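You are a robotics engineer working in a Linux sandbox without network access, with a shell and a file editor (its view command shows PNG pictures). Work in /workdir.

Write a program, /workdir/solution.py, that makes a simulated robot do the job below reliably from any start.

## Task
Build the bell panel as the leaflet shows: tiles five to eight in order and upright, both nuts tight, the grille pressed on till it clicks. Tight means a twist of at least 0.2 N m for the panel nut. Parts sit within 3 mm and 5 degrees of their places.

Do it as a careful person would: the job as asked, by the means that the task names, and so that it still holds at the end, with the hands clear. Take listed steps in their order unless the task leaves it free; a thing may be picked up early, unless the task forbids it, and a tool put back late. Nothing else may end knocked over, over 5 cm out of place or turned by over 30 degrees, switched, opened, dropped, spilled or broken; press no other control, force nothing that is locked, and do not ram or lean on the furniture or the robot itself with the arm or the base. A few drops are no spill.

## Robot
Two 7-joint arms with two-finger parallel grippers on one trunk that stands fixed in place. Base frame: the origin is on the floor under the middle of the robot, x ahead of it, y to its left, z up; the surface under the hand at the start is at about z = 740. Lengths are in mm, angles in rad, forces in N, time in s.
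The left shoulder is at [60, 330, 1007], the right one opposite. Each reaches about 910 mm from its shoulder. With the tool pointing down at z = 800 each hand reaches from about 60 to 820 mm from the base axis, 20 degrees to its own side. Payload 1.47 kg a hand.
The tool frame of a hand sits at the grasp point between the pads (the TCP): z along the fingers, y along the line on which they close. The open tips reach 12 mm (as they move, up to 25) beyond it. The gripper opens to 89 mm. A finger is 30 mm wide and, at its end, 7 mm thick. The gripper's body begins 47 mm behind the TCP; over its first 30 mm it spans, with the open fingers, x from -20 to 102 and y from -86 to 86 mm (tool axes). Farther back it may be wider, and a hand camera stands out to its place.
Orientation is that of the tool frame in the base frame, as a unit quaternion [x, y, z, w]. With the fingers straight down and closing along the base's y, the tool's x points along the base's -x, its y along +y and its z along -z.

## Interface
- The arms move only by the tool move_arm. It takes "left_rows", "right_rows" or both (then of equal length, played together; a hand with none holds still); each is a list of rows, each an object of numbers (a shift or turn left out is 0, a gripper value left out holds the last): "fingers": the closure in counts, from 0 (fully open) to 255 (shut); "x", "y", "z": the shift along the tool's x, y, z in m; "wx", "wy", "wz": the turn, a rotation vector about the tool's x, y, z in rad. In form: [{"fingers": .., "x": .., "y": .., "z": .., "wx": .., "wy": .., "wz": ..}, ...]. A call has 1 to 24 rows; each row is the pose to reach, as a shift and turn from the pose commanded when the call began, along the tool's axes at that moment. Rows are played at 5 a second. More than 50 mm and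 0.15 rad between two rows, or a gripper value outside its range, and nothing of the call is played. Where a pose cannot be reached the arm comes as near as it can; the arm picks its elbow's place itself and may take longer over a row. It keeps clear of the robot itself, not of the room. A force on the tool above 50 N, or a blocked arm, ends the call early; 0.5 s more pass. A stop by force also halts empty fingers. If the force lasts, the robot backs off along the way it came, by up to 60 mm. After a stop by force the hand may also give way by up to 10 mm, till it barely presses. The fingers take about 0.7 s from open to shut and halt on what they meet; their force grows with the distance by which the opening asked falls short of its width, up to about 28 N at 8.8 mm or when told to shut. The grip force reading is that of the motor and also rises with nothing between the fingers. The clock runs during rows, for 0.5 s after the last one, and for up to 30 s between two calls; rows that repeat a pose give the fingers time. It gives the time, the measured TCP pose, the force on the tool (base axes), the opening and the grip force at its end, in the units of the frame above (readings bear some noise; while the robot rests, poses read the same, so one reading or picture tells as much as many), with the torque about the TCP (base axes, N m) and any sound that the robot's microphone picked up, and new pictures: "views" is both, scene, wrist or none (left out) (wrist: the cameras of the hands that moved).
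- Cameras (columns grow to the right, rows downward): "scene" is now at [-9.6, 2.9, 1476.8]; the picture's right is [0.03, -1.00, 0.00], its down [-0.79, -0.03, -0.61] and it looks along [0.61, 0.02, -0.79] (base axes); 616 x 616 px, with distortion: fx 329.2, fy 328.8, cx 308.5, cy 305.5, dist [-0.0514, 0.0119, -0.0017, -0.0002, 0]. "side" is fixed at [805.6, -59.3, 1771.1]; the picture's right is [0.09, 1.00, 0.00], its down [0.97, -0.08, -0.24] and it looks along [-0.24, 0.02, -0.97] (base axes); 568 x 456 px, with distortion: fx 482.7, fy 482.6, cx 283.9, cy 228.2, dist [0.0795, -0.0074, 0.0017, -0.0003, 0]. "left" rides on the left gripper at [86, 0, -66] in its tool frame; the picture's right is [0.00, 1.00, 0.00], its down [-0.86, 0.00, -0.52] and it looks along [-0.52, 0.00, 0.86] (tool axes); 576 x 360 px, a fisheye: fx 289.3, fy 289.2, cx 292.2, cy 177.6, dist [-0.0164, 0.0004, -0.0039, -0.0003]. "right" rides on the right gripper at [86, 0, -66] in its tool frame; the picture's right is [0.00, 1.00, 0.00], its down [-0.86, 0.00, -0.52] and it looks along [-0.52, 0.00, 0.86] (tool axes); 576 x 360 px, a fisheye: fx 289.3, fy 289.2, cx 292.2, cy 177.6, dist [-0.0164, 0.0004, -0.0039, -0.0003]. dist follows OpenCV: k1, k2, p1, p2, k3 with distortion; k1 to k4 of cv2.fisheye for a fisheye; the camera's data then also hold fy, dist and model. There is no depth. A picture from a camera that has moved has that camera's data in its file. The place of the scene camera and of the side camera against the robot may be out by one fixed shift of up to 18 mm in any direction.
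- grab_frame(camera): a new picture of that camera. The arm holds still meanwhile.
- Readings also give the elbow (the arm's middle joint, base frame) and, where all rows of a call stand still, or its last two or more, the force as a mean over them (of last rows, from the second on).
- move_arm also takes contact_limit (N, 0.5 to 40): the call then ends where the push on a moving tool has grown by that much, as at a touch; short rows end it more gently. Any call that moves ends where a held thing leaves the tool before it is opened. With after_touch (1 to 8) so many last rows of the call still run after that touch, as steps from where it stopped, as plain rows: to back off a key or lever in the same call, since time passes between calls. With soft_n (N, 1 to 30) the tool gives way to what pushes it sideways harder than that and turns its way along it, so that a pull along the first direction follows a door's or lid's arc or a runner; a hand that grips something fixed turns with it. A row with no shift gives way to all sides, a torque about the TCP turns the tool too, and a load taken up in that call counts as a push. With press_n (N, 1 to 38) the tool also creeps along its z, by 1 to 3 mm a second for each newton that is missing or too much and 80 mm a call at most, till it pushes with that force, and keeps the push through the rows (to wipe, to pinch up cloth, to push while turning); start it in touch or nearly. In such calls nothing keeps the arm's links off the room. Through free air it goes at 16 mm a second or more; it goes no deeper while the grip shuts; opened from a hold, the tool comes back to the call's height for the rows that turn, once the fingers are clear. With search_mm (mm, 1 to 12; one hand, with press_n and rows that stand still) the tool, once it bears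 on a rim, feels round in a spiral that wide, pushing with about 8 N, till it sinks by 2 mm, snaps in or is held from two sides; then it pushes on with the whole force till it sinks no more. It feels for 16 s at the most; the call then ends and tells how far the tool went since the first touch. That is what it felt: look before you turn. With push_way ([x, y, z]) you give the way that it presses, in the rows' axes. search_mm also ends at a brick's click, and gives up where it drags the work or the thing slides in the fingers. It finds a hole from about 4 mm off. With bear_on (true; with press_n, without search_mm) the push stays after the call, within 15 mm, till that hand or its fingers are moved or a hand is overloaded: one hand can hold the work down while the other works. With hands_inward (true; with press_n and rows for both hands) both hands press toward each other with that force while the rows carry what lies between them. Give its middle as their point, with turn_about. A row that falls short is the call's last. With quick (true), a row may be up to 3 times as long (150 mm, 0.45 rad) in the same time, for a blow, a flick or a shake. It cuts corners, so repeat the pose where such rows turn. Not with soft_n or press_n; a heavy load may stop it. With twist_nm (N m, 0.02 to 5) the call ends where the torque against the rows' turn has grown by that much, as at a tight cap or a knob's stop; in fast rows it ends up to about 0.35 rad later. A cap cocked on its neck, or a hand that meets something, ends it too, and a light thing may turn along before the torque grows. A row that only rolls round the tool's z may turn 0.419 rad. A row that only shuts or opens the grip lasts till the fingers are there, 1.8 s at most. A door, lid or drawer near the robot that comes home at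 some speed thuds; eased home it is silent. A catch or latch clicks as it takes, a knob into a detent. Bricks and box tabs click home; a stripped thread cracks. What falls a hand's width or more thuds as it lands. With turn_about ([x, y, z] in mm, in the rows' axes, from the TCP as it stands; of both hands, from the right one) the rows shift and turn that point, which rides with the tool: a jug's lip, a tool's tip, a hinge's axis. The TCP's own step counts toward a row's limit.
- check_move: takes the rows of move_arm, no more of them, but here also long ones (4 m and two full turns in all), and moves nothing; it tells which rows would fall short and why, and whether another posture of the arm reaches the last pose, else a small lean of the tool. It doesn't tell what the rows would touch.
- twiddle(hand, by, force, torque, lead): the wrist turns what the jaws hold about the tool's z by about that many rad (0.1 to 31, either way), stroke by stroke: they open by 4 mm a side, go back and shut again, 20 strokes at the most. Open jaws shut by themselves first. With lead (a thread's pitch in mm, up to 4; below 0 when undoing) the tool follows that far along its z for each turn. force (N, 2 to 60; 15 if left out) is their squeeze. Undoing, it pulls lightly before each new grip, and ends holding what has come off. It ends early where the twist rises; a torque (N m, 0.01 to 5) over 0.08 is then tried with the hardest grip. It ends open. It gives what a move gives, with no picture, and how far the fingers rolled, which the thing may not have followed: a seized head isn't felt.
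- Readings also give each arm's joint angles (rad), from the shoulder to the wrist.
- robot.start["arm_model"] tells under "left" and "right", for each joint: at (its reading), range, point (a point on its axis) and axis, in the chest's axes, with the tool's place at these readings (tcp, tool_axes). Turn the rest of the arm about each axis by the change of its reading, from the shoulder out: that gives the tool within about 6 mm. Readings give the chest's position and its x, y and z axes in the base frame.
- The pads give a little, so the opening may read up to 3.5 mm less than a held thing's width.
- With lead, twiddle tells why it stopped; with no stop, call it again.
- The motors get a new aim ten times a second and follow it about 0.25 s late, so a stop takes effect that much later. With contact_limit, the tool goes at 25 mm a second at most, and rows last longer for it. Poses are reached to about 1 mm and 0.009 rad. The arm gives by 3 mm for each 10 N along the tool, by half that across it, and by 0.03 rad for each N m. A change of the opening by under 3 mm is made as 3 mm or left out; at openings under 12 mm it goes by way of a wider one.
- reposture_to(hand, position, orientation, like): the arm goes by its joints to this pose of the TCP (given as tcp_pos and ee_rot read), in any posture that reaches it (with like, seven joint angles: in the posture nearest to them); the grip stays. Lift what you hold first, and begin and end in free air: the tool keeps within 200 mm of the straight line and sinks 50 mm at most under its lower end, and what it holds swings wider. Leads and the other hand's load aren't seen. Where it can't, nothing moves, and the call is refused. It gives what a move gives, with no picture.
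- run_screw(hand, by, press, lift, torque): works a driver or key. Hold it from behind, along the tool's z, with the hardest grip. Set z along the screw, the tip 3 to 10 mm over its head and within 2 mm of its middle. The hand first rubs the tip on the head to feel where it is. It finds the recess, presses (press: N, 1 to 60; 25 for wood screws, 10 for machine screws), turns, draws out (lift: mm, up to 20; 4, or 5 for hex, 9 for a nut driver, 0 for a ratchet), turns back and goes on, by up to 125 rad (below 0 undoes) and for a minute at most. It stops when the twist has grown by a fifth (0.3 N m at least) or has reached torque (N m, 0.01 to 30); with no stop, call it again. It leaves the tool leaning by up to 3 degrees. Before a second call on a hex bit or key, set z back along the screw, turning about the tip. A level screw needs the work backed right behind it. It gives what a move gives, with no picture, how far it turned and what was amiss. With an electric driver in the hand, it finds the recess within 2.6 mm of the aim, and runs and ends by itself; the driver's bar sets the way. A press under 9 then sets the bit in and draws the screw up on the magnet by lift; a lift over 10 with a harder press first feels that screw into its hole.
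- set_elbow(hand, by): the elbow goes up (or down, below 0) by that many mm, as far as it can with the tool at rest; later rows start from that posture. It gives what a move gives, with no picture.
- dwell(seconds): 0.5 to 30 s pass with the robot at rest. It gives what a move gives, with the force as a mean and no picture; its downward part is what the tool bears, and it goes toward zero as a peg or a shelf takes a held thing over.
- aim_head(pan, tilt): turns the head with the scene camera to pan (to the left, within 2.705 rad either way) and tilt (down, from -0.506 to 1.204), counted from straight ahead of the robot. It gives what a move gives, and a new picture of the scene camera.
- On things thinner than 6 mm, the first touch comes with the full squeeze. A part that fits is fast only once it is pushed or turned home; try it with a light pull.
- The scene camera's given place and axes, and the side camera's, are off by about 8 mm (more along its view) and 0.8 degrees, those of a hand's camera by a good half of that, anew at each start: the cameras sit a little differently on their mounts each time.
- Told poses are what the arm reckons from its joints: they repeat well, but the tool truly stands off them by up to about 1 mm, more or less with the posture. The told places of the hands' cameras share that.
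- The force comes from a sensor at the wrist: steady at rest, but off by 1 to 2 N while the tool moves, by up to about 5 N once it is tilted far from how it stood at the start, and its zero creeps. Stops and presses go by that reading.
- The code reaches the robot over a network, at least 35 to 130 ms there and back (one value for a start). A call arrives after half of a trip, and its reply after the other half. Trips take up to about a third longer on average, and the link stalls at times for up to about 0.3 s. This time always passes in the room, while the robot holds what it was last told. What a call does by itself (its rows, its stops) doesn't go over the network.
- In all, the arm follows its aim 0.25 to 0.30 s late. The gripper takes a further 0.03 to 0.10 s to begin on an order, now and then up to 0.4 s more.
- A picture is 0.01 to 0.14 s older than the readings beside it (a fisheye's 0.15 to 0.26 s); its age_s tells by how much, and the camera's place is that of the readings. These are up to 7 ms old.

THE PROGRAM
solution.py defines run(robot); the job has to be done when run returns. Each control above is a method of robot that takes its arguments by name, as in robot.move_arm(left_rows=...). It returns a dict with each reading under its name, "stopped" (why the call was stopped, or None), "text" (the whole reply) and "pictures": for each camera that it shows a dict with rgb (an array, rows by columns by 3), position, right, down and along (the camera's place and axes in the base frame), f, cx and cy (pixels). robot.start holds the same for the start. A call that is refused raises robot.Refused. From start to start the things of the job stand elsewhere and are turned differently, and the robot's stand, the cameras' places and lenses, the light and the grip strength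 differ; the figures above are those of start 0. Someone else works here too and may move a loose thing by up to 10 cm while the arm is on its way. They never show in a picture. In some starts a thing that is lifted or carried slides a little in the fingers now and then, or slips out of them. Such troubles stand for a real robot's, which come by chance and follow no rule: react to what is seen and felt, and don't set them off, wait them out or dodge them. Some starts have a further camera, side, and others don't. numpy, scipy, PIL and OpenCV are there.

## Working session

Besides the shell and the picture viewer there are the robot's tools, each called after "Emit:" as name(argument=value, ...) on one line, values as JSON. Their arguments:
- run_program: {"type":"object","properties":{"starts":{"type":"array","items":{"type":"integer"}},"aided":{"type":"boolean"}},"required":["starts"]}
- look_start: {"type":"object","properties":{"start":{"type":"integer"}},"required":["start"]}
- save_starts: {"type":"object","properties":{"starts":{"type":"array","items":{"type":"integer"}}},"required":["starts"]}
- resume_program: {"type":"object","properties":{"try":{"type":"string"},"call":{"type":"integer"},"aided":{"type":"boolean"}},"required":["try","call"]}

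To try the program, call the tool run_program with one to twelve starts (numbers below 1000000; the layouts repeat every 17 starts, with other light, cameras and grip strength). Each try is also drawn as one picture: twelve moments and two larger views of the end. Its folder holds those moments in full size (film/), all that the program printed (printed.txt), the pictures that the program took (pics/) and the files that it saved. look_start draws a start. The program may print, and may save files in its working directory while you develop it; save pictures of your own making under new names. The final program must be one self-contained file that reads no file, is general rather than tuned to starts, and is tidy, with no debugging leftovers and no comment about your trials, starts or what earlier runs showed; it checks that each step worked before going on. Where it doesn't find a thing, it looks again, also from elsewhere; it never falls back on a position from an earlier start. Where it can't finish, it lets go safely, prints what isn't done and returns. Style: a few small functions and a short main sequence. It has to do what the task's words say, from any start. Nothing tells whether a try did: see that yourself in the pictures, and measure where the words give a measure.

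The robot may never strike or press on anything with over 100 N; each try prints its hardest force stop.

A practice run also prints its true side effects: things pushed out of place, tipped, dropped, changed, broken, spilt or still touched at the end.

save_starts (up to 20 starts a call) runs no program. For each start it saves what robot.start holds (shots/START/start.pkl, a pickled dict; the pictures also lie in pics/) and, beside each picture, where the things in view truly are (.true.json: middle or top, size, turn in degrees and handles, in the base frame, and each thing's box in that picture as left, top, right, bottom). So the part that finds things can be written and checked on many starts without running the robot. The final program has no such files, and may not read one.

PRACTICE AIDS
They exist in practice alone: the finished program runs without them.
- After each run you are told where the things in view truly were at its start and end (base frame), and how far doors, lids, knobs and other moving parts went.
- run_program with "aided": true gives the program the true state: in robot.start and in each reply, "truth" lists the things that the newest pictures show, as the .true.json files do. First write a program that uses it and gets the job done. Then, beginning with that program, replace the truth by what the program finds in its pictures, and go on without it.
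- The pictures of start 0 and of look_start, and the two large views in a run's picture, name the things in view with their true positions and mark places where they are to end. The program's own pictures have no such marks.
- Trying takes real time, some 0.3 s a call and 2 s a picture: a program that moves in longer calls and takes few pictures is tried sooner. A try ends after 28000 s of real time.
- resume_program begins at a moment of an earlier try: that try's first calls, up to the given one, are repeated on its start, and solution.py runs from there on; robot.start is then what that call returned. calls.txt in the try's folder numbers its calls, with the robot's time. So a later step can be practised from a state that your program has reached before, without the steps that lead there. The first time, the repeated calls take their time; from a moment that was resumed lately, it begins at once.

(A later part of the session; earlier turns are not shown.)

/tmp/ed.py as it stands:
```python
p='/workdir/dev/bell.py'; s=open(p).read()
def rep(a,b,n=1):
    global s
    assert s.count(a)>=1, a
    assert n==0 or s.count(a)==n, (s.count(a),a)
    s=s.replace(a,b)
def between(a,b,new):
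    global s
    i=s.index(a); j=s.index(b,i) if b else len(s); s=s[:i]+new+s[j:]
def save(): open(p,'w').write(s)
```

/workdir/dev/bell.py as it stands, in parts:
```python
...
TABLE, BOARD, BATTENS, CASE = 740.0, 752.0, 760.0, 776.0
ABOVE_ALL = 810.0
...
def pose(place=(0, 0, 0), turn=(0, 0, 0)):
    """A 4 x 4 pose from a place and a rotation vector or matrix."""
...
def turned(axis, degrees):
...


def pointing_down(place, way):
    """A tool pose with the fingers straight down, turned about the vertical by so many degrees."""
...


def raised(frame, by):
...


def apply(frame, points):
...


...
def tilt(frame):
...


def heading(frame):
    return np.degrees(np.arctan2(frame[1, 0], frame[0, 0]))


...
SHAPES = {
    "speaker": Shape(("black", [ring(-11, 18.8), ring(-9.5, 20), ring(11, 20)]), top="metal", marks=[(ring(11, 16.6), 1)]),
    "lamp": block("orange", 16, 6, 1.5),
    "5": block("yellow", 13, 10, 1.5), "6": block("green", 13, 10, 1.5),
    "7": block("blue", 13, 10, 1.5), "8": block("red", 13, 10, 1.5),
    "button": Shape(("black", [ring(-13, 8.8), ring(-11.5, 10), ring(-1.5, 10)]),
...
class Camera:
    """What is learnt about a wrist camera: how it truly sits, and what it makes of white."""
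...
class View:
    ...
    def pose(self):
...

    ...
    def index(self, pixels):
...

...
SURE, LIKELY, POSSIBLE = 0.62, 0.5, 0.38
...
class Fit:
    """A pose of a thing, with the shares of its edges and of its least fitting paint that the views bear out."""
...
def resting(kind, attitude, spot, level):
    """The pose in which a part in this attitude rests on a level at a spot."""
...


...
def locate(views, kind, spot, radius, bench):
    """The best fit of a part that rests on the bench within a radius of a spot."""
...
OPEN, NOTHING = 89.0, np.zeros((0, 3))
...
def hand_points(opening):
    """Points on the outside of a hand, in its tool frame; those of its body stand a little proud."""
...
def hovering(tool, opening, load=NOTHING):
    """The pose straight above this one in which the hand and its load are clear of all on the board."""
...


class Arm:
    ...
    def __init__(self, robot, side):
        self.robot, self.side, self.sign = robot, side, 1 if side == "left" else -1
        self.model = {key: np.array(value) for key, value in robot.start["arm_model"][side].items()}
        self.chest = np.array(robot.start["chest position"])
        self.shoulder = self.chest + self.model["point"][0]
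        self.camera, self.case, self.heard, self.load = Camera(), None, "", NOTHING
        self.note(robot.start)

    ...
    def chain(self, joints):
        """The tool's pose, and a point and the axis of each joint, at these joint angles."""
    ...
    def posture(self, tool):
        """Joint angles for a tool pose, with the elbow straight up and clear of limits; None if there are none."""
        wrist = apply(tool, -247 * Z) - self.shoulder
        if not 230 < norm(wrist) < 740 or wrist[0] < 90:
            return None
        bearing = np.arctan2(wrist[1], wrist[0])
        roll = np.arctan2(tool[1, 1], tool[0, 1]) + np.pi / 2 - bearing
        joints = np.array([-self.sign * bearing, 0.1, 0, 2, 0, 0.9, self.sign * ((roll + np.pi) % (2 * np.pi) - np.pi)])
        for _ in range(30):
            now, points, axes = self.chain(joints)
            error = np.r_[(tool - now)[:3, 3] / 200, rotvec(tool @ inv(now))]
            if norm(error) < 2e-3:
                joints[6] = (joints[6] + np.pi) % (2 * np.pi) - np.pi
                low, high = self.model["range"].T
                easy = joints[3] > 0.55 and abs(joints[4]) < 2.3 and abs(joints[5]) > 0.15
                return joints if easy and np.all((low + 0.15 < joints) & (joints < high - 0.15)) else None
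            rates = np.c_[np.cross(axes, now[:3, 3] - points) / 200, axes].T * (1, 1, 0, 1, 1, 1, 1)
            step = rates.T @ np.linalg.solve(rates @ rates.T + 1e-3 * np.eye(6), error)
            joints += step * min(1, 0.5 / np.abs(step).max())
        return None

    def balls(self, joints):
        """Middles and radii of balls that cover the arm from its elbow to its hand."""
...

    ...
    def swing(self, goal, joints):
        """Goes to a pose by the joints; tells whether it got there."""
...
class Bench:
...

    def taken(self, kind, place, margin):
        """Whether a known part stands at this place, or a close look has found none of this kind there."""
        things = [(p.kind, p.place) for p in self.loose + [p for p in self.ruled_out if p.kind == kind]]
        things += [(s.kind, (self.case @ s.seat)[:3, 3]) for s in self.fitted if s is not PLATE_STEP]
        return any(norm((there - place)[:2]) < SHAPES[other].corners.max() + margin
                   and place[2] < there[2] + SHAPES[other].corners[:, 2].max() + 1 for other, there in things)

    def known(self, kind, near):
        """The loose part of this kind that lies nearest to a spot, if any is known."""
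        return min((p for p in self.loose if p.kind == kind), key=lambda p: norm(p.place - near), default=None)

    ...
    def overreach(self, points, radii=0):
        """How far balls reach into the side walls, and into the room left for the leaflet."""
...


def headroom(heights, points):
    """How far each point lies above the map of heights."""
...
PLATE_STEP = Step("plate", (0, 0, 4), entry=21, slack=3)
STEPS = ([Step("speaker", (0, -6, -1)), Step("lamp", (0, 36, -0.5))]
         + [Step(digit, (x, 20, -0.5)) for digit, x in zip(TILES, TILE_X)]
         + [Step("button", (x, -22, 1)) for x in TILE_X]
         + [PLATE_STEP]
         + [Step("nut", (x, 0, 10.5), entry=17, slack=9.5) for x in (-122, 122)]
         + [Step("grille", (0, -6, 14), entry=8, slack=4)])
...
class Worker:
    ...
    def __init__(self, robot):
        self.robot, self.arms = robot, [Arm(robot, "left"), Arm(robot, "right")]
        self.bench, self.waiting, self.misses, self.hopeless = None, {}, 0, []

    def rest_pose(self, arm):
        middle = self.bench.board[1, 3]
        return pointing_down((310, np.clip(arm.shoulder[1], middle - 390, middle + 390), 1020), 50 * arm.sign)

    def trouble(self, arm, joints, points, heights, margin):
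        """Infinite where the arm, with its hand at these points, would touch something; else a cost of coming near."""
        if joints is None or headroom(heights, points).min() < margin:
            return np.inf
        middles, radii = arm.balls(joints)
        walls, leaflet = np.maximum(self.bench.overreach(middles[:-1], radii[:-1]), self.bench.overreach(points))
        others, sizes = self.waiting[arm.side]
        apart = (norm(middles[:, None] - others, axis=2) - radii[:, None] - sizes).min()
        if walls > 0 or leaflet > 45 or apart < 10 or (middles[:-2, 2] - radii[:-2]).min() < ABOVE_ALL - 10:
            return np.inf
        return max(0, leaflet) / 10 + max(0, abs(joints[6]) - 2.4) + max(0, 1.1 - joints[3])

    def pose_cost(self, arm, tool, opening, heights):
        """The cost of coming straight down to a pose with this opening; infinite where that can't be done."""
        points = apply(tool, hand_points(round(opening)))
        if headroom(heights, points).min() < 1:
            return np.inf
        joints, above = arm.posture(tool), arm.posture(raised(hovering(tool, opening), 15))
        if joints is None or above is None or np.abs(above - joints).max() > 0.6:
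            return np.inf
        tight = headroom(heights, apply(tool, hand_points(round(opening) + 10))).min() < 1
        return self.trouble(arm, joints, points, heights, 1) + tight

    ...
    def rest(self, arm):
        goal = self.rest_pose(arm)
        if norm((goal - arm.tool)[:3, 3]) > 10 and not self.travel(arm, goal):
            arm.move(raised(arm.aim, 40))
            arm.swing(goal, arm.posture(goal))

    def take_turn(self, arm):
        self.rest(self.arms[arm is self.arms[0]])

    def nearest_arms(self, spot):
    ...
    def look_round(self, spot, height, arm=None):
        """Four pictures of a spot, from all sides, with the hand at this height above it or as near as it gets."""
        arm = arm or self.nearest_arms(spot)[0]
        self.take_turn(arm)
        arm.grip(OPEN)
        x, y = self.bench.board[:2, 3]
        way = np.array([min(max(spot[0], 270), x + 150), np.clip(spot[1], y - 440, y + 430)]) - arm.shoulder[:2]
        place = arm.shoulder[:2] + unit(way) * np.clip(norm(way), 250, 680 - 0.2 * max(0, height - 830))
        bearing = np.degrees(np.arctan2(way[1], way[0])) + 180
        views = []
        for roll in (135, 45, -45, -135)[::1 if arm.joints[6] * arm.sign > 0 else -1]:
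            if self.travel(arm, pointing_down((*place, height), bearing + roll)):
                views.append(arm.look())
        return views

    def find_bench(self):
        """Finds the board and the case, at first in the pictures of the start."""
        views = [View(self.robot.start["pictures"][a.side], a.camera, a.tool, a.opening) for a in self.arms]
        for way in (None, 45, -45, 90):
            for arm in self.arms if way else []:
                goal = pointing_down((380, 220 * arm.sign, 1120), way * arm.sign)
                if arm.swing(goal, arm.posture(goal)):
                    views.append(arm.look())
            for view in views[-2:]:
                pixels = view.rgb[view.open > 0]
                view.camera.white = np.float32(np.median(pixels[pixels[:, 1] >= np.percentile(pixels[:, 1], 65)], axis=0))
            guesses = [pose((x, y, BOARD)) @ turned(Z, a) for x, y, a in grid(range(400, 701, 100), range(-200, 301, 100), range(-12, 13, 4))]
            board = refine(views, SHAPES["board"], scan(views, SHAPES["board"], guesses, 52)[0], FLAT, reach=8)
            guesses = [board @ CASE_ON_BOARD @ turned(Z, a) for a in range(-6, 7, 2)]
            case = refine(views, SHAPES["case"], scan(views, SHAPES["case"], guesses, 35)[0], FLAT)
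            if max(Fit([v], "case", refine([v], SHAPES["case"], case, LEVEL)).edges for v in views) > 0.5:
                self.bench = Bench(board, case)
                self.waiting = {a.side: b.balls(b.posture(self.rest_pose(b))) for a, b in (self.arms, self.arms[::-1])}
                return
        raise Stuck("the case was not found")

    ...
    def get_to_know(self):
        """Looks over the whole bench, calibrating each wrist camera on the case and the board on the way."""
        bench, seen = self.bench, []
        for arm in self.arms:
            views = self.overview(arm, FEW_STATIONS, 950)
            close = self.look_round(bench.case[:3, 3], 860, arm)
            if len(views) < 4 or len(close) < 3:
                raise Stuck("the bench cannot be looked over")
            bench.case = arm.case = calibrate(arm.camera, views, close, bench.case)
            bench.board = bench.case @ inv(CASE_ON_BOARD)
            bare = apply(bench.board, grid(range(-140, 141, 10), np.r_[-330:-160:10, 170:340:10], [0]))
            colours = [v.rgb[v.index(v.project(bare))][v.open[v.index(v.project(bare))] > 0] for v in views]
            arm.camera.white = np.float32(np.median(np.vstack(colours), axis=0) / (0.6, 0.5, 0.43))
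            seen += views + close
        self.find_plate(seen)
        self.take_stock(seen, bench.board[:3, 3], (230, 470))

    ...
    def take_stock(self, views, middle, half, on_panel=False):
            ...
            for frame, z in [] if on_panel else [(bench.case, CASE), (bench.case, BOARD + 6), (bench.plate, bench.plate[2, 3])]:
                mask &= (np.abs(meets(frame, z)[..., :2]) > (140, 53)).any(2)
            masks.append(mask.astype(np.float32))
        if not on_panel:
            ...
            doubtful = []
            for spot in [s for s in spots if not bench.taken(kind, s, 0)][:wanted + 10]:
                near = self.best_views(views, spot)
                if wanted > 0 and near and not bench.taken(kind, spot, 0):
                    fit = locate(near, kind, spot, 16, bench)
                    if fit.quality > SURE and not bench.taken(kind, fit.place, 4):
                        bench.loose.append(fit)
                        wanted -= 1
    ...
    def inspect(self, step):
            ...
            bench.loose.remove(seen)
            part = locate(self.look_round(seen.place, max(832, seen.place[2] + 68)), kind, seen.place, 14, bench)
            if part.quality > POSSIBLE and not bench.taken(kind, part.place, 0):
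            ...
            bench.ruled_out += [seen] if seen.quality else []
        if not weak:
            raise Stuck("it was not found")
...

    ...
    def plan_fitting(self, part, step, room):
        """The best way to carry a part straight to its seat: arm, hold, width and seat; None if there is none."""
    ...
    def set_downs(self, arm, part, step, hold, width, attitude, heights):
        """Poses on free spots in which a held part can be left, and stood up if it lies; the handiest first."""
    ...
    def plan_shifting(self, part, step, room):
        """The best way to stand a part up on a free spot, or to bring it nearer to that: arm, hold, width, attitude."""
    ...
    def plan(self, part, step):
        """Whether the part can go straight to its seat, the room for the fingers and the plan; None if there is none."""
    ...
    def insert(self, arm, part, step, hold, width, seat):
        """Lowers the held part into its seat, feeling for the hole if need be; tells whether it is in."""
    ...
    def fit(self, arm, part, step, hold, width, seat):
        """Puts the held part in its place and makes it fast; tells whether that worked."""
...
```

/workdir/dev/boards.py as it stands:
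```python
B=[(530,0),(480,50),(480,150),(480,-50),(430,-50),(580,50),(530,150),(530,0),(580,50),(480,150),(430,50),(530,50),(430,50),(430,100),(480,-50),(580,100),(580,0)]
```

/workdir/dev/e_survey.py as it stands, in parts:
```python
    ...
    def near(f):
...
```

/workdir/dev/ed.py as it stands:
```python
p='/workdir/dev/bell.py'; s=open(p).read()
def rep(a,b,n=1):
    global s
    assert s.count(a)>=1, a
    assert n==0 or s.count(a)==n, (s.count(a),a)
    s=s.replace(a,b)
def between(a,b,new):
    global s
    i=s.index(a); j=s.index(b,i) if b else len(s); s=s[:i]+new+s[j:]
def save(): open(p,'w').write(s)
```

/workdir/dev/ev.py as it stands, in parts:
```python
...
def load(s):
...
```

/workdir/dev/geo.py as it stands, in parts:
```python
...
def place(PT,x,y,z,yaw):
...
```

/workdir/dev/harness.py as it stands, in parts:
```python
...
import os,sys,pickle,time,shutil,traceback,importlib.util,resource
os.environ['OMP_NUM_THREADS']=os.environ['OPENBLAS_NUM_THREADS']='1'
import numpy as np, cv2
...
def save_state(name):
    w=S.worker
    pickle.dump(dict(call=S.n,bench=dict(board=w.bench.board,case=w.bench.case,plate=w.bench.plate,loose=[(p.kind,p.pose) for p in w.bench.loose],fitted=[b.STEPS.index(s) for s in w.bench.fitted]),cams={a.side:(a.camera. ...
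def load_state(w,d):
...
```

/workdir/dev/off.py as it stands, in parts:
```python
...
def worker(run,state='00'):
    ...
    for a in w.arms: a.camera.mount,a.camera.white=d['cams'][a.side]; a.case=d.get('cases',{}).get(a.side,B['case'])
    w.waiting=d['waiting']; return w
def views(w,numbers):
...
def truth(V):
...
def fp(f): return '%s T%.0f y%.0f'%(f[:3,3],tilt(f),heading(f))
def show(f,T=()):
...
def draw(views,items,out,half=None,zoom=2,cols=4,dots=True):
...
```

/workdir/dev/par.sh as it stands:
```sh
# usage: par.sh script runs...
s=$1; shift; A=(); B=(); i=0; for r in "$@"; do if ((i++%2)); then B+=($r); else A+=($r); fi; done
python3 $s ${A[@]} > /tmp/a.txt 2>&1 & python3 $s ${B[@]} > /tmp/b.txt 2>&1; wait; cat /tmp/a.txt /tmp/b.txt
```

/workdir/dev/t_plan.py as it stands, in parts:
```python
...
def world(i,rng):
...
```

```bash
cd /workdir && grep grille runs/018_start60/log.txt | head -1 | cut -c1-200; cat > /tmp/a.py <<'E'
import sys; sys.path.insert(0,'/workdir/dev')
from off import *
w=worker('018_start60','13'); V=views(w,range(120,124)); T=truth(V)
t=[t for t in T if t['kind']=='grille'][0]; print(t); w.bench.loose=[]
for spot in ([352,-190,768.3],t['centre']):
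    f=locate(V,'grille',np.array(spot,float),14,w.bench); print(show(f,T))
draw(V,[('grille',f.pose)],'/workdir/pics/a.png',half=70,zoom=2)
E
python3 /tmp/a.py; sed -n '/=== step 9/,/=== step 10/p' runs/018_start57/log.txt | grep '< inspect\|< pick\|< plan\|set_down\|STOP\|spiral' | sed -e 's/STOP stopped in row [0-9]* (.* hand): /STOP /' -e 's/< plan (<.*step-button)/plan/' | cut -c1-150 | head -40
```

```text
   <grille [ 352.  -190.   768.3] T91 y97 e0.43 p0.82 err [17.   3.  13.3] true T20 y157>
{'name': 'speaker grille', 'centre': [335.0, -194.0, 755.0], 'size': [56.0, 56.0, 12.0], 'yaw': 157.0, 'tilt': 20, 'foot_top_z': [738.0, 772.0], 'kind': 'grille'}
<grille [ 340.  -189.6  768.2] T89 y120 e0.28 p0.74 q0.28 | grille [ 5.   4.4 13.2] T20>
<grille [ 335.  -194.   755.4] T20 y-53 e0.88 p0.95 q0.88 | grille [-0.   0.   0.4] T20>
< inspect  <button [328.5 499.2 749. ] T104 y-93 e0.80 p0.79 err [0.5 0.2 0. ] true T106 y-90>
plan (False, 13, left, [-1.1 24.4 -6.2] T76 y-87, 20.00, [ 0.  0. 10.] T90 y3) cpu2
< pick  [-1.1 24.2 -6. ] T76 y-87
> set_down (left, <button [328.5 499.2 749. ] T104 y-93 e0.80 p0.79 err [  0.5   0.2 -72. ] true T106 y-90>, step-button, [-1.1 24.2 -6. ] T76 y-87, 2
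  .347 t656 move l [416.5 366.9 786.1] o19.5 F[ 0.6 -1.   0.4] j7 -0.0 j3 0.0 {'contact_limit': 3} STOP the force on the tool changed by as much as wa
< set_down  None
< inspect  <button [410.8 366.6 762.1] T88 y-88 e0.82 p0.77 err [-0.2 -0.4  0.1] true T90 y-88>
plan (False, 13, right, [-0.6 16.2 22.1] T152 y92, 16.00, [ 0.  0. 13.] T0 y0)
< pick  None
< inspect  <button [410.8 366.6 762.1] T88 y-87 e0.82 p0.77 err [-0.2 -0.4  0.1] true T90 y-88>
plan (False, 13, right, [ 1.7 16.  22.6] T157 y84, 16.00, [ 0.  0. 13.] T0 y0) cpu2
< pick  None
< inspect  <button [410.7 366.7 762.1] T88 y-88 e0.80 p0.77 err [-0.3 -0.3  0.1] true T90 y-88>
plan (False, 13, right, [ 1.2 16.3 22. ] T152 y86, 16.00, [ 0.   0.  13.8] T6 y-0) cpu2
< pick  None
< inspect  <button [410.7 366.6 762.2] T88 y-87 e0.80 p0.74 err [-0.3 -0.4  0.2] true T90 y-88>
plan (False, 13, right, [ 1.3 16.  22.7] T157 y86, 16.00, [ 0.   0.  13.8] T6 y-0) cpu2
< pick  None
< inspect  <button [410.7 366.7 762.1] T88 y-87 e0.81 p0.76 err [-0.3 -0.3  0.1] true T90 y-88>
plan (False, 13, left, [-2.3 24.   0.8] T92 y95, 20.00, [ 0.  0. 10.] T90 y5) cpu5
< pick  [-2.3 24.4  0.7] T92 y95
> set_down (left, <button [410.7 366.7 762.1] T88 y-87 e0.81 p0.76 err [  0.7  -0.3 -57.9] true T90 y-88>, step-button, [-2.3 24.4  0.7] T92 y95, 20.0
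  .410 t797 move l [410.  366.2 786.3] o19.5 F[-0.4 -0.3  1.8] j7 -0.0 j3 -0.0 {'contact_limit': 3} STOP the force on the tool changed by as much as w
< set_down  None
< inspect  <button [411.2 366.3 762.4] T88 y-86 e0.82 p0.76 err [ 0.2 -0.7  0.4] true T90 y-85>
plan (False, 13, right, [-2.6 16.  22.1] T152 y99, 16.00, [ 0.  0. 13.] T0 y0)
< pick  None
< inspect  <button [411.2 366.4 762.3] T88 y-85 e0.81 p0.80 err [ 0.2 -0.6  0.3] true T90 y-85>
plan (False, 13, right, [-1.7 15.9 22.7] T157 y96, 16.00, [ 0.  0. 13.] T0 y0) cpu2
< pick  None
< inspect  <button [411.1 366.4 762.2] T88 y-86 e0.78 p0.77 err [ 0.1 -0.6  0.2] true T90 y-85>
plan (False, 13, right, [-1.2 16.3 22. ] T152 y94, 16.00, [ 0.   0.  13.8] T6 y0) cpu2
< pick  None
< inspect  <button [411.2 366.3 762.2] T88 y-85 e0.82 p0.79 err [ 0.2 -0.7  0.2] true T90 y-85>
plan (False, 13, right, [-2.  16.1 22.6] T157 y97, 16.00, [ 0.   0.  13.8] T6 y0) cpu3
< pick  None
< inspect  <button [411.3 366.2 762.3] T88 y-85 e0.79 p0.74 err [ 0.3 -0.8  0.3] true T90 y-85>
plan (False, 13, left, [ 1.  24.1  0.8] T92 y88, 20.00, [ 0.  0. 10.] T90 y-2) cpu4
< pick  [ 1.  24.2  1.1] T92 y88
> set_down (left, <button [411.3 366.2 762.3] T88 y-85 e0.79 p0.74 err [  0.3   0.2 -57.7] true T90 y-85>, step-button, [ 1.  24.2  1.1] T92 y88, 20.0
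```

View /workdir/pics/a.png

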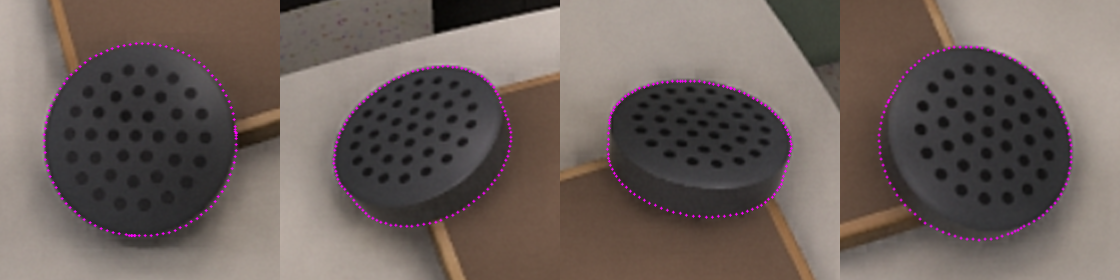

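```bash
cd /workdir && sed -n '/=== step 9/,/=== step 10/p' runs/018_start57/log.txt | grep -A7 '> pick (right' | head -9 | cut -c1-220; cat > /tmp/a.py <<'E'
import sys; sys.path.insert(0,'/workdir/dev')
from off import *
w=worker('018_start57','09'); w.bench.loose=[p for p in w.bench.loose if p.kind!='button']
V=views(w,[0]); import re
for n in range(80,130):
    d=pickle.load(open(f'/workdir/runs/018_start57/views/{n:03d}.pkl','rb'))
    if d['call']>349: break
V=views(w,range(n,n+4)); f=locate(V,'button',np.array([411,366,762.]),14,w.bench); w.bench.loose.append(f)
st,room,arm,hold,width,att=w.plan(f,STEPS[9]); print(arm.side)
arm.tool=arm.aim=w.rest_pose(arm); arm.joints=arm.posture(arm.tool); arm.opening=29
goal=hovering(f.pose@hold,29); print(fp(goal),arm.posture(goal),arm.posture(f.pose@hold))
heights=w.bench.heights(); points=hand_points(29)
for height in (0,870,920,980):
    start,end=(raised(x,max(0,height-x[2,3])) for x in (arm.aim,goal)); last=arm.posture(end)
    print(height,last,[w.trouble(arm,q,apply(arm.chain(q)[0],points),heights,6) for q in np.linspace(arm.joints,last,16)[2:]] if last is not None else None)
E
python3 /tmp/a.py
```

```text
> pick (right, <button [410.8 366.6 762.1] T88 y-88 e0.82 p0.77 err [-0.2 -0.4  0.1] true T90 y-88>, [-0.6 16.2 22.1] T152 y92, 16.00, 13)
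  .359 t684 repo l [ 310.1  330.1 1019.9] o88.9 F[ 0.6 -0.6  0. ] j7 -2.2 j3 -0.0   
  .360 t686 move r [ 310.  -241.2 1019.9] o28.3 F[0.5 0.2 0.6] j7 -1.9 j3 0.0   
< pick  None
> inspect (step-button)
    .361 t687 move l [ 310.1  330.2 1019.9] o88.9 F[ 0.5 -0.7 -0.1] j7 -2.2 j3 -0.0   
    .362 t689 repo l [410.4 366.9 831.9] o88.9 F[ 0.6 -0.7  0.4] j7 -2.4 j3 -0.0   
    .363 t690 move l [410.4 366.8 832.2] o88.9 F[ 0.6 -0.7  0.1] j7 -2.4 j3 -0.0   
--
right
[389.3 365.6 835.5] T120 y2 [ 1.4  1.2  0.   0.9 -1.2  1.1  1.9] [ 1.4  1.3  0.   0.8 -1.2  1.1  2. ]
0 [ 1.4  1.2  0.   0.9 -1.2  1.1  1.9] [0.0, 0.0, 0.0, 0.0, 0.0, 0.0, 0.0, 0.0, inf, inf, inf, inf, inf, inf]
870 [ 1.4  1.1  0.   0.9 -1.2  1.1  1.9] [0.0, 0.0, 0.0, 0.0, 0.0, 0.0, 0.0, 0.0, 0.0, inf, inf, inf, inf, inf]
920 [ 1.4  1.   0.   0.9 -1.1  1.2  1.8] [0.0, 0.0, 0.0, 0.0, 0.0, 0.0, 0.0, 0.0, 0.0, inf, inf, inf, inf, inf]
980 [ 1.4  1.   0.   0.9 -1.1  1.2  1.7] [0.0, 0.0, 0.0, 0.0, 0.0, 0.0, 0.0, 0.0, 0.0, inf, inf, inf, inf, inf]
```

```bash
cd /workdir && for r in runs/018*; do grep -B4 'search_mm' $r/log.txt | grep 'aim_at\|limit.: 6\|search_mm' | sed -e 's/STOP stopped in row [0-9]* (.* hand): /STOP /' -e 's/< aim_at (\([a-z]*\), <\([a-z0-9]*\) .*>, \(.*\)) (\(.*\))/\2 \1 \3 => \4/' -e "s/j7.*}/ /" -e 's/the force on the tool.*//' | cut -c1-210; done
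```

```text
  speaker right [ 0.1  0.1 28. ] T180 y45, [528.4  49.  775. ] T0 y-0 => [-0.2 -0.2 28.3] T179 y45, [528.6  50.3 775. ] T0 y-0
  .75 t161 move r [528.4  50.3 814.3] o40.0 F[-0.3 -0.6 -0.1]  
  .76 t164 move r [528.   49.7 803.7] o40.0 F[-0.3 -0.4  0.4]  
  button left [-0.  -0.  28.4] T180 y-90, [513.8 102.8 777. ] T0 y15 => [-0.   0.8 29. ] T178 y-90, [514.3 102.9 777. ] T0 y15
  .263 t500 move l [514.1 103.9 814.8] o16.1 F[-0.4 -0.1  0. ]  
  .264 t518 move l [513.  103.2 805.1] o16.1 F[5.  5.6 7. ]  
  grille right [-0.2 -0.1 20.2] T180 y30, [528.4  49.  790. ] T0 y-0 => [-0.9 -0.5 20.5] T178 y30, [527.1  49.2 790. ] T0 y-0
  .508 t1332 move r [526.8  48.9 817.9] o55.9 F[ 0.1 -0.4  0.4]  
  .509 t1350 move r [526.8  47.9 811.6] o55.9 F[-4.4  5.2  8.8]  
  button left [-0.2  0.  28.1] T180 y-0, [512.    1.5 777. ] T0 y0 => [-1.3 -0.  28.6] T177 y-0, [512.4   1.7 777. ] T0 y-0
  .307 t597 move l [511.    1.8 815.1] o15.8 F[ 0.  -0.4  0.1]  
  .308 t606 move l [510.    2.5 804.6] o15.8 F[ 0.4 -0.5  0.4]  
  plate left [-0.  -6.1 25.7] T180 y90, [534.  -50.5 780. ] T0 y-90 => [ 0.1 -5.5 25.6] T180 y90, [534.  -50.5 780. ] T0 y-90
  .394 t761 move l [528.3 -50.8 811.2] o48.8 F[ 0.1 -0.1 -2.1]  
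  .395 t778 move l [526.2 -50.7 803.6] o48.8 F[-2.  -0.2 11.5]  
  grille right [ 0.   0.1 20.2] T180 y-90, [528.6 -50.2 790. ] T0 y0 => [ 0.   0.8 21.4] T179 y-90, [528.1 -50.1 790. ] T0 y0
  .530 t1506 move r [528.5 -48.4 818.3] o55.4 F[ 0.3  1.3 -0.9]  
  .531 t1524 move r [528.8 -49.6 811.3] o55.4 F[-3.5  0.4 11. ]  
  button left [ 0.2  0.3 27.8] T180 y-120, [563.2  59.5 777. ] T0 y0 => [ 0.4  0.7 28. ] T178 y-120, [563.   58.8 777. ] T0 y0
  .513 t1017 move l [563.4  60.  815.7] o15.6 F[ 0.5 -0.3 -0.1]  
  .514 t1035 move l [561.3  60.4 804.6] o15.6 F[5.5 5.5 6.3]  
  plate left [-0.  -6.1 25.7] T180 y90, [585.2 149.5 780. ] T0 y-90 => [ 0.1 -5.8 25.5] T180 y90, [585.2 149.5 780. ] T0 y-90
  .557 t1103 move l [579.4 150.  819.4] o49.1 F[ 0.7  0.2 -2.7]  
  .558 t1111 move l [578.7 149.  804.6] o48.9 F[ 0.3 -0.2 -2.6]  
  nut right [-0.   0.  23.4] T180 y-15, [585.4  27.1 786.5] T0 y90 => [ 0.4 -0.1 23. ] T179 y-15, [585.4  27.1 786.5] T0 y90
  .628 t1414 move r [584.6  27.1 825.4] o25.2 F[0.4 0.  0.1]  
  .629 t1432 move r [582.   26.6 814.5] o25.2 F[ 1.  -0.6  8.1]  
  grille left [-0.   0.  19.8] T180 y-60, [578.  148.5 790. ] T0 y-1 => [ 0.1 -0.  21.1] T179 y-60, [577.8 149.4 790. ] T0 y-1
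  .721 t1930 move l [577.9 149.2 818.5] o55.1 F[ 0.9 -0.2  0.3]  
  .722 t1937 move l [577.9 148.9 812.8] o55.1 F[ 1.2 -0.3  1.2]  
  speaker right [ 0.2  0.1 28.3] T180 y30, [578.9   0.1 775. ] T0 y0 => [ 0.5  0.3 28.4] T180 y30, [578.4   1.  775. ] T0 y0
  .75 t154 move r [579.2   0.8 813.6] o39.9 F[-0.1 -0.8 -0.7]  
  .76 t161 move r [578.1  -0.2 803.9] o39.9 F[ 0.1 -0.8  0.4]  
  button left [ 0.  -0.  28.2] T180 y-0, [562.9  90.5 777. ] T0 y15 => [-0.5  0.  28.5] T178 y-0, [563.1  90.3 777. ] T0 y15
  .250 t490 move l [562.4  90.3 815.1] o16.0 F[-0.9 -0.4 -0.1]  
  .251 t498 move l [560.9  90.3 804.7] o16.0 F[-0.7 -0.3  0.5]  
  button left [-0.  -0.1 27.6] T180 y-105, [562.9 -89.5 777. ] T0 y15 => [ 0.2  0.9 28.2] T178 y-105, [563.1 -89.7 777. ] T0 y15
  .326 t633 move l [563.5 -88.6 814.7] o15.6 F[-0.9 -0.7 -0.5]  
  .327 t640 move l [561.8 -88.2 805.1] o15.6 F[-0.7 -0.3  0.2]  
  nut right [-0.  -0.1 23.2] T180 y-90, [484.7 -71.2 786.5] T0 y0 => [-0.   0.6 24.5] T179 y-90, [484.7 -71.2 786.5] T0 y0
  .462 t1068 move r [485.4 -70.2 829.9] o25.2 F[ 0.4  0.2 -0.2]  
  .463 t1074 move r [483.9 -72.5 818.7] o25.2 F[1.9 0.7 0.4]  
```

```bash
cd /workdir && cat > /tmp/edit.py <<'E'
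exec(open('/workdir/dev/ed.py').read())
between('    def taken(','    def known(','''    def taken(self, place, margin):
        """Whether a known part stands at this place."""
        things = [(p.kind, p.place) for p in self.loose]
        things += [(s.kind, (self.case @ s.seat)[:3, 3]) for s in self.fitted if s is not PLATE_STEP]
        return any(norm((there - place)[:2]) < SHAPES[kind].corners.max() + margin
                   and place[2] < there[2] + SHAPES[kind].corners[:, 2].max() + 1 for kind, there in things)

    def new(self, fit, margin):
        """Whether a fit is neither a known part nor one that has been ruled out."""
        return not self.taken(fit.place, margin) and all(norm(p.place - fit.place) > 6 for p in self.ruled_out)

''')
rep('bench.taken(kind, s, 0)','bench.taken(s, 0)')
rep('bench.taken(kind, spot, 0)','bench.taken(spot, 0)')
rep('not bench.taken(kind, fit.place, 4)','bench.new(fit, 4)',2)
rep('fit = locate(near, kind, spot, 16, bench)','fit = locate(near, kind, spot, max(16, SHAPES[kind].corners.max()), bench)')
between('            part = locate(self.look_round(seen.place','        if not weak:','''            views = self.look_round(seen.place, max(832, seen.place[2] + 68))
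            for radius in (14, 36):
                part = locate(views, kind, seen.place, radius, bench)
                weak += [part] if part.quality > POSSIBLE and bench.new(part, 0) else []
                if part in weak and part.quality > SURE:
                    break
            if any(part.quality > LIKELY for part in weak):
                break
            bench.ruled_out += [seen] if seen.quality else []
''')
rep('''        self.camera, self.case, self.heard, self.load = Camera(), None, "", NOTHING
''','''        self.camera, self.case, self.resting, self.heard, self.load = Camera(), None, None, "", NOTHING
''')
rep('''        self.bench, self.waiting, self.misses, self.hopeless = None, {}, 0, []
''','''        self.bench, self.misses, self.hopeless = None, 0, []
''')
between('    def rest_pose(','    def pose_cost(','''    def rest_pose(self, arm):
        return pointing_down((310, self.bench.board[1, 3] + 390 * arm.sign, 1020), 50 * arm.sign)

    def other(self, arm):
        return self.arms[arm is self.arms[0]]

    def clear_of_other(self, arm, joints):
        """Whether an arm at these joint angles keeps clear of the other one as it waits."""
        (middles, radii), (others, sizes) = arm.balls(joints), self.other(arm).balls(self.other(arm).resting)
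        return (norm(middles[:, None] - others, axis=2) - radii[:, None] - sizes).min() > 10

    def trouble(self, arm, joints, points, heights, margin):
        """Infinite where the arm, with its hand at these points, would touch something; else a cost of coming near."""
        if joints is None or headroom(heights, points).min() < margin or not self.clear_of_other(arm, joints):
            return np.inf
        middles, radii = arm.balls(joints)
        walls, leaflet = np.maximum(self.bench.overreach(middles[:-1], radii[:-1]), self.bench.overreach(points))
        if walls > 0 or leaflet > 45 or (middles[:-2, 2] - radii[:-2]).min() < ABOVE_ALL - 10:
            return np.inf
        return max(0, leaflet) / 10 + max(0, abs(joints[6]) - 2.4) + max(0, 1.1 - joints[3])

''')
rep('''        tight = headroom(''','''        if not all(self.clear_of_other(arm, q) for q in np.linspace(arm.resting, above, 7)[3:]):
            return np.inf
        tight = headroom(''')
rep('''        self.rest(self.arms[arm is self.arms[0]])
''','''        self.rest(self.other(arm))
''')
rep('''            arm.swing(goal, arm.posture(goal))

    def take_turn''','''            arm.swing(goal, arm.resting)

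    def take_turn''')
rep('''                self.waiting = {a.side: b.balls(b.posture(self.rest_pose(b))) for a, b in (self.arms, self.arms[::-1])}
''','''                for arm in self.arms:
                    arm.resting = arm.posture(self.rest_pose(arm))
''')
save()
import re
for f in ('harness','off'):
    t=open(f'/workdir/dev/{f}.py').read()
    t=t.replace('waiting=w.waiting,','').replace("    w.waiting=d['waiting']; return w","    for a in w.arms: a.resting=a.posture(w.rest_pose(a))\n    return w").replace("    w.waiting=d['waiting']","    for a in w.arms: a.resting=a.posture(w.rest_pose(a))")
    open(f'/workdir/dev/{f}.py','w').write(t)
E
python3 /tmp/edit.py; cat dev/t_plan.py | head -50; cat > /tmp/a.py <<'E'
import sys; sys.path.insert(0,'/workdir/dev')
from off import *
w=worker('018_start57','09')
for y in (-100,-50,0,150,200):
    w.bench.board[1,3]=y
    for a in w.arms:
        q=a.posture(w.rest_pose(a)); m,r=a.balls(q); print(y,a.side,q,w.bench.overreach(m,r))
E
python3 /tmp/a.py
```

```text
import sys,pickle,time,json,glob; sys.path.insert(0,'/workdir/dev')
from bell import *
np.set_printoptions(precision=0,suppress=True,linewidth=200)
exec(open('/workdir/dev/boards.py').read())
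def kind_of(n):
    for k,v in (('five','5'),('six','6'),('seven','7'),('eight','8'),('lamp','lamp'),('grille','grille'),('door speaker','speaker'),('button','button'),('nut','nut')):
        if k in n and 'letter' not in n: return v
def things(i):
    seen={}
    for f in glob.glob(f'/workdir/shots/{i}/pics/*.true.json'):
        for t in json.load(open(f))['things']:
            if 'yaw' in t and kind_of(t['name']): seen[(t['name'],tuple(t['centre']))]=t
    return list(seen.values())
class Rb:
    class Refused(Exception): pass
def world(i,rng):
    Rb.start=pickle.load(open(f'/workdir/shots/{i}/start.pkl','rb')); w=Worker(Rb)
    board=pose((*B[i],BOARD)); w.bench=Bench(board,board@CASE_ON_BOARD)
    w.waiting = {a.side: b.balls(b.posture(w.rest_pose(b))) for a, b in (w.arms, w.arms[::-1])}
    for a in w.arms: a.case=w.bench.case
    for t in things(i):
        k=kind_of(t['name']); c=np.array(t['centre'],float); T=t['tilt']
        if T==0: att=turned(Z,t['yaw'])
        else:
            o=(c[:2]-B[i])/(160,350); o=np.where(abs(o)==abs(o).max(),np.sign(o),0); a=np.degrees(np.arctan2(o[1],o[0]))+(rng.uniform(-45,45) if T>45 else 0)
            att=turned(Z,a)@turned(Y,T)
            if not SHAPES[k].round:
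                att=min([att@turned(Z,b) for b in rng.permutation([0,90,180,270])],key=lambda A:round(abs(resting(k,A,c,TABLE)[2,3]-c[2])))
            c=resting(k,att,c,TABLE)[:3,3] if T>45 else c
        w.bench.loose.append(Fit([],k,pose(c)@att))
    return w
def simulate(w,verbose=True):
    out=[]; ok=True
    for step in STEPS:
        t0=time.time(); seat=(w.bench.case@step.seat)[:3,3]
        if step.kind=='plate': part=Fit([],'plate',w.bench.plate)
        else:
            c=[p for p in w.bench.loose if p.kind==step.kind]
            if not c: continue
            part=min(c,key=lambda p:norm(p.place-seat))
        s='%s'%step.kind+('(T%d)'%tilt(part.pose) if tilt(part.pose)>1 else '')
        for n in range(5):
            d=w.plan_fitting(part,step)
            if d: s+=' '+d[0].side[0].upper(); break
            p=w.plan_shifting(part,step,0)
            if not p: s+=' STUCK@%s'%part.place; ok=False; break
            arm,hold,width,att=p
            f=next(w.set_downs(arm,part,step,hold,width,att,w.bench.heights(without=part)))
            s+=' %s[%d>%d,w%d,T%d]'%(arm.side[0],180-tilt(part.pose@hold),180-tilt(f@hold),width,tilt(f))
            if tilt(f)<45: f=resting(part.kind,turned(Z,heading(f)),f[:3,3],BOARD)
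-100 left [ 0.2 -0.8  0.   2.5  0.   1.4 -2.1] (np.float64(-37.78997744585422), np.float64(-483.05609345991184))
-100 right [-0.6 -0.6  0.   2.4 -0.   1.3 -2.8] (np.float64(-79.9429746479351), np.float64(-482.81909554675434))
-50 left [-0.  -0.8  0.   2.5  0.   1.4 -2.3] (np.float64(-70.06131949658811), np.float64(-483.05606215910825))
-50 right [-0.4 -0.7  0.   2.5 -0.   1.4 -2.7] (np.float64(-79.99248592343616), np.float64(-482.9323732327559))
0 left [-0.2 -0.8  0.   2.5  0.   1.4 -2.5] (np.float64(-70.1445777170909), np.float64(-483.3728332381461))
0 right [-0.2 -0.8  0.   2.5 -0.   1.4 -2.5] (np.float64(-80.02174254869999), np.float64(-483.1571143832815))Traceback (most recent call last):
  File "/tmp/a.py", line 7, in <module>
    q=a.posture(w.rest_pose(a)); m,r=a.balls(q); print(y,a.side,q,w.bench.overreach(m,r))
                                     ~~~~~~~^^^
  File "/workdir/dev/bell.py", line 588, in balls
    tool, points, _ = self.chain(joints)
                      ~~~~~~~~~~^^^^^^^^
  File "/workdir/dev/bell.py", line 558, in chain
    for axis, point, angle in zip(self.model["axis"], self.model["point"], joints - self.model["at"]):
                                                                           ~~~~~~~^~~~~~~~~~~~~~~~~~
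TypeError: unsupported operand type(s) for -: 'NoneType' and 'float'
```

```bash
cd /workdir && cat > /tmp/edit.py <<'E'
exec(open('/workdir/dev/ed.py').read())
rep('''        return pointing_down((310, self.bench.board[1, 3] + 390 * arm.sign, 1020), 50 * arm.sign)
''','''        place = np.array([310, self.bench.board[1, 3] + 390 * arm.sign, 1020])
        return pointing_down(place, bearing(place - arm.shoulder) + 45 * arm.sign)
''')
rep('''def heading(frame):
    return np.degrees(np.arctan2(frame[1, 0], frame[0, 0]))
''','''def bearing(way):
    return np.degrees(np.arctan2(way[1], way[0]))


def heading(frame):
    return bearing(frame[:, 0])
''')
rep('''        bearing = np.arctan2(wrist[1], wrist[0])
        roll = np.arctan2(tool[1, 1], tool[0, 1]) + np.pi / 2 - bearing
        joints = np.array([-self.sign * bearing, 0.1, 0, 2, 0, 0.9, self.sign * ((roll + np.pi) % (2 * np.pi) - np.pi)])
''','''        roll = (bearing(tool[:, 1]) - bearing(wrist) + 270) % 360 - 180
        joints = np.radians([-self.sign * bearing(wrist), 6, 0, 115, 0, 52, self.sign * roll])
''')
rep('''        bearing = np.degrees(np.arctan2(way[1], way[0])) + 180
''','')
rep('pointing_down((*place, height), bearing + roll)','pointing_down((*place, height), bearing(-way) + roll)')
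save()
t=open('/workdir/dev/t_plan.py').read()
t=t.replace("    w.waiting = {a.side: b.balls(b.posture(w.rest_pose(b))) for a, b in (w.arms, w.arms[::-1])}\n","    for a in w.arms: a.resting=a.posture(w.rest_pose(a))\n")
t=t.replace("            d=w.plan_fitting(part,step)\n            if d: s+=' '+d[0].side[0].upper(); break\n            p=w.plan_shifting(part,step,0)\n","            p=w.plan(part,step)\n            if p and p[1]<13: s+='!narrow'\n            if p and p[0]: s+=' '+p[2].side[0].upper(); break\n            p=p and p[2:]\n")
open('/workdir/dev/t_plan.py','w').write(t)
E
python3 /tmp/edit.py; python3 /tmp/a.py; sed -n 50,80p dev/t_plan.py; bash dev/par.sh dev/t_plan.py $(seq 0 16) | cut -c1-330
```

```text
-100 left [ 0.2 -0.8  0.   2.5  0.   1.4 -2.4] (np.float64(-37.79918295223354), np.float64(-483.05607997841116))
-100 right [-0.6 -0.6  0.   2.4 -0.   1.3 -2.4] (np.float64(-79.94246036106642), np.float64(-482.81493285003535))
-50 left [-0.  -0.8  0.   2.5  0.   1.4 -2.4] (np.float64(-70.061319789278), np.float64(-483.0560436837935))
-50 right [-0.4 -0.7  0.   2.5 -0.   1.4 -2.4] (np.float64(-79.99404101850678), np.float64(-482.9320994884242))
0 left [-0.2 -0.8  0.   2.5  0.   1.4 -2.4] (np.float64(-70.14719939666685), np.float64(-483.37994299878477))
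0 right [-0.2 -0.8  0.   2.5 -0.   1.4 -2.4] (np.float64(-80.02435341400525), np.float64(-483.164335125825))
150 left [-0.7 -0.5  0.   2.4  0.   1.3 -2.4] (np.float64(-70.05621097597532), np.float64(-483.03189565325624))
150 right [ 0.3 -0.8  0.   2.5 -0.   1.4 -2.4] (np.float64(-70.29079242989508), np.float64(-483.0178302537058))
200 left [-0.8 -0.4  0.   2.3  0.   1.3 -2.4] (np.float64(-70.06225132210955), np.float64(-483.05345212535457))
200 right [ 0.5 -0.7  0.   2.5 -0.   1.3 -2.4] (np.float64(-48.41677696633246), np.float64(-482.8434916216854))
            s+=' %s[%d>%d,w%d,T%d]'%(arm.side[0],180-tilt(part.pose@hold),180-tilt(f@hold),width,tilt(f))
            if tilt(f)<45: f=resting(part.kind,turned(Z,heading(f)),f[:3,3],BOARD)
            part.pose=f; part.place=f[:3,3]
        else: s+=' LOOP'; ok=False
        w.bench.loose=[p for p in w.bench.loose if p is not part]; w.bench.fitted.append(step)
        out.append(s+(' %.0fs'%(time.time()-t0) if time.time()-t0>2 else ''))
    return ok,out
if __name__=='__main__':
    for i in map(int,sys.argv[1:]):
        w=world(i,np.random.default_rng(i)); t0=time.time(); ok,out=simulate(w); print(i,'OK' if ok else 'FAIL','%.0fs'%(time.time()-t0),'; '.join(out),flush=True)
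0 OK 6s speaker R; lamp R; 5 L; 6 L; 7 R; 8 L; button L; button L; button L; button(T90) l[15>69,w20,T5] L 2s; plate L; nut R; nut R; grille R
2 OK 15s speaker(T26) r[10>17,w40,T0] L; lamp R; 5(T90) l[25>65,w20,T0] L 2s; 6(T90) l[20>20,w20,T90] l[30>60,w20,T0] L 6s; 7 L; 8 l[0>0,w26,T0] R 2s; button L; button L; button L; button L; plate L; nut L; nut R; grille R
4 FAIL 27s speaker R; lamp(T90) STUCK@[ 461. -416.  746.]; 5 L; 6 L; 7(T90) r[25>65,w26,T0] L; 8(T90) l[25>65,w26,T0] L 2s; button L; button L; button L; button l[5>5,w16,T0] L 10s; plate R; nut(T90) r[20>20,w26,T89] l[25>64,w26,T0] L 8s; nut R; grille R
6 OK 10s speaker(T27) R; lamp r[0>0,w32,T0] L 3s; 5(T90) l[25>65,w20,T0] L; 6 L; 7 L; 8 L; button L; button L; button L; button(T106) r[60>34,w16,T11] L; plate L; nut L; nut R; grille L
8 OK 17s speaker R; lamp(T90) r[20>64,w32,T6] L 3s; 5(T90) l[25>65,w20,T0] L; 6 L; 7(T90) l[30>30,w20,T90] r[15>69,w20,T6] R 9s; 8 L; button L; button R; button L; button L; plate L; nut L; nut R; grille(T18) r[20>39,w56,T0] R
10 OK 13s speaker R; lamp R; 5(T90) l[35>37,w20,T18] L 2s; 6 L; 7 L; 8 L; button L; button L; button L; button(T100) l[20>68,w20,T11] L 2s; plate L; nut R; nut r[5>5,w26,T0] R 6s; grille(T25) L
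12 OK 9s speaker R; lamp R; 5 L; 6 L; 7 l[10>10,w20,T0] L; 8 L; button L; button L; button L; button(T103) l[20>33,w20,T89] r[15>68,w20,T5] R 5s; plate L; nut L; nut R; grille R
14 OK 10s speaker R; lamp R; 5 L; 6 L; 7(T90) r[20>20,w26,T90] l[35>55,w26,T0] L 5s; 8 L; button L; button L; button L; button(T100) l[20>68,w20,T11] L; plate R; nut R; nut R; grille R
16 OK 11s speaker R; lamp R; 5 L; 6 L; 7 L; 8 R; button L; button L; button L; button L; plate L; nut r[0>0,w26,T0] L 7s; nut R; grille(T25) r[20>45,w56,T0] R
1 OK 7s speaker R; lamp R; 5 L; 6 L; 7 L; 8 L; button L; button L; button L; button(T90) l[15>69,w20,T5] L 2s; plate L; nut(T30) r[15>16,w26,T0] L; nut R; grille R
3 OK 12s speaker R; lamp R; 5(T90) r[35>55,w26,T0] L 2s; 6(T90) l[10>10,w20,T90] l[25>65,w20,T0] L 7s; 7 L; 8 L; button L; button L; button L; button L; plate R; nut R; nut R; grille(T22) L
5 OK 18s speaker(T32) r[20>53,w40,T0] R; lamp r[0>0,w32,T0] L 2s; 5 L; 6(T90) l[15>69,w26,T6] L 3s; 7 L; 8 r[10>10,w26,T0] R 2s; button L; button L; button L; button L; plate L; nut r[10>10,w26,T0] L 6s; nut(T29) r[10>20,w26,T0] R; grille R
7 OK 6s speaker R; lamp R; 5 L; 6 L; 7(T90) l[20>64,w26,T6] L 2s; 8 L; button L; button L; button L; button L; plate L; nut R; nut R; grille(T22) R
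9 OK 5s speaker L; lamp R; 5 L; 6 L; 7 L; 8 L; button L; button L; button L; button(T90) l[15>69,w20,T5] L 2s; plate L; nut L; nut R; grille(T19) R
11 OK 6s speaker R; lamp(T90) r[30>54,w32,T6] R; 5 L; 6 L; 7 L; 8 L; button L; button L; button L; button L; plate L; nut L; nut R; grille(T19) r[5>15,w56,T0] R
13 OK 8s speaker L; lamp R; 5 L; 6 L; 7 L; 8(T90) r[20>64,w20,T6] L 3s; button L; button L; button L; button(T90) l[15>69,w20,T5] L 2s; plate L; nut R; nut R; grille(T18) R
15 OK 7s speaker L; lamp r[0>0,w32,T0] L 2s; 5 L; 6 L; 7 L; 8 L; button L; button L; button L; button L; plate L; nut L; nut R; grille(T25) r[20>45,w56,T0] L
```

```bash
cd /workdir && cat > dev/t_mc.py <<'E'
import os; os.environ['OMP_NUM_THREADS']=os.environ['OPENBLAS_NUM_THREADS']='1'
import sys; sys.path.insert(0,'/workdir/dev')
from t_plan import *
def case(seed):
    rng=np.random.default_rng(seed); i=int(rng.integers(17)); w=world(i,rng); B=w.bench
    B.loose=[p for p in B.loose if tilt(p.pose)<1]
    kind=rng.choice(['lamp','lamp','5','7','8','button','button','nut','speaker']); step=[s for s in STEPS if s.kind==kind][-1]
    B.fitted=STEPS[:STEPS.index(step)]; B.loose=[p for p in B.loose if p.kind!=kind and not any(s.kind==p.kind for s in B.fitted)]
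    lean={'lamp':[turned(X,90)]*3+[turned(Y,90)],'button':[turned(X,97),turned(X,97),turned(X,0)],'nut':[turned(X,0),turned(X,180),turned(X,33)],'speaker':[turned(X,0),turned(X,180),turned(X,90)]}.get(kind,[turned(X,90),turned(X,-90),turned(Y,90),turned(Y,-90),turned(X,180)])
    lean=lean[rng.integers(len(lean))]; sign=-1 if kind in('lamp','nut','speaker') else 1
    for _ in range(200):
        edge=rng.choice(['side','side','front','back']); out={'side':sign*Y,'front':-X,'back':X}[edge]
        at={'side':(rng.uniform(-150,150),sign*350),'front':(-160,sign*rng.uniform(0,350)),'back':(160,sign*rng.uniform(0,350))}[edge]
        yaw=bearing(out)+90+rng.normal()*35; att=turned(Z,yaw)@lean; gap=rng.choice([0,rng.uniform(0,20)])
        f=resting(kind,att,(0,0),TABLE); c=apply(f,SHAPES[kind].corners); c=c[c[:,2]<BOARD+1] if kind!='button' else c
        spot=apply(B.board,np.array([*at,0.]))+out*(gap-(c@out).min()); f=resting(kind,att,spot,TABLE)
        if not B.taken(f[:3,3],15): break
    part=Fit([],kind,f); B.loose.append(part); s='%d L%d %s %s gap%.0f yaw%.0f T%d x^%.0f at%s:'%(seed,i,kind,edge,gap,(yaw-bearing(out)+90)%360-180,tilt(f),f[2,0],f[:2,3])
    for n in range(6):
        p=w.plan(part,step)
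        if not p: return 'STUCK '+s
        if p[1]<13: s+='!narrow'
        if p[0]: return 'ok '+s+' '+p[2].side[0].upper()
        arm,hold,width,att=p[2:]
        f=next(w.set_downs(arm,part,step,hold,width,att,B.heights(without=part)))
        s+=' %s[%d>%d,w%d,T%d]'%(arm.side[0],180-tilt(part.pose@hold),180-tilt(f@hold),width,tilt(f))
        if tilt(f)<45: f=resting(part.kind,turned(Z,heading(f)),f[:3,3],BOARD)
        part.pose=f; part.place=f[:3,3]
    return 'LOOP '+s
if __name__=='__main__':
    for seed in map(int,sys.argv[1:]):
        t0=time.time(); print(case(seed),'%.0fs'%(time.time()-t0),flush=True)
E
time bash dev/par.sh dev/t_mc.py $(seq 0 119) > /tmp/mc.txt; grep -c '^ok' /tmp/mc.txt; grep -c narrow /tmp/mc.txt; grep -v '^ok' /tmp/mc.txt | cut -c1-200
```

```text
107
0
STUCK 10 L13 nut side gap0 yaw-16 T180 x^0 at[ 487. -263.]: 7s
STUCK 26 L14 nut front gap10 yaw31 T180 x^0 at[ 297. -109.]: 23s
STUCK 48 L2 nut front gap0 yaw26 T180 x^0 at[ 307. -120.]: 6s
STUCK 54 L5 nut back gap0 yaw38 T180 x^0 at[753.   5.]: 8s
STUCK 70 L10 nut front gap0 yaw-29 T32 x^0 at[258.  49.]: 1s
STUCK 72 L16 nut side gap11 yaw-34 T180 x^0 at[ 499. -375.]: 23s
STUCK 76 L9 nut front gap19 yaw22 T180 x^0 at[288. 123.]: 47s
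STUCK 84 L11 nut side gap0 yaw5 T180 x^0 at[ 601. -313.]: 13s
STUCK 17 L12 nut front gap0 yaw-13 T180 x^0 at[257. -25.]: 7s
STUCK 35 L1 7 back gap0 yaw-50 T180 x^0 at[656.  50.]: 3s
STUCK 41 L11 nut back gap12 yaw-48 T180 x^0 at[ 716. -161.]: 8s
STUCK 51 L6 nut back gap0 yaw-41 T32 x^0 at[703.   2.]: 1s
STUCK 59 L13 lamp back gap0 yaw36 T90 x^0 at[ 608. -227.]: 2s
real	5m9.832s
user	8m31.781s
sys	0m12.480s
```

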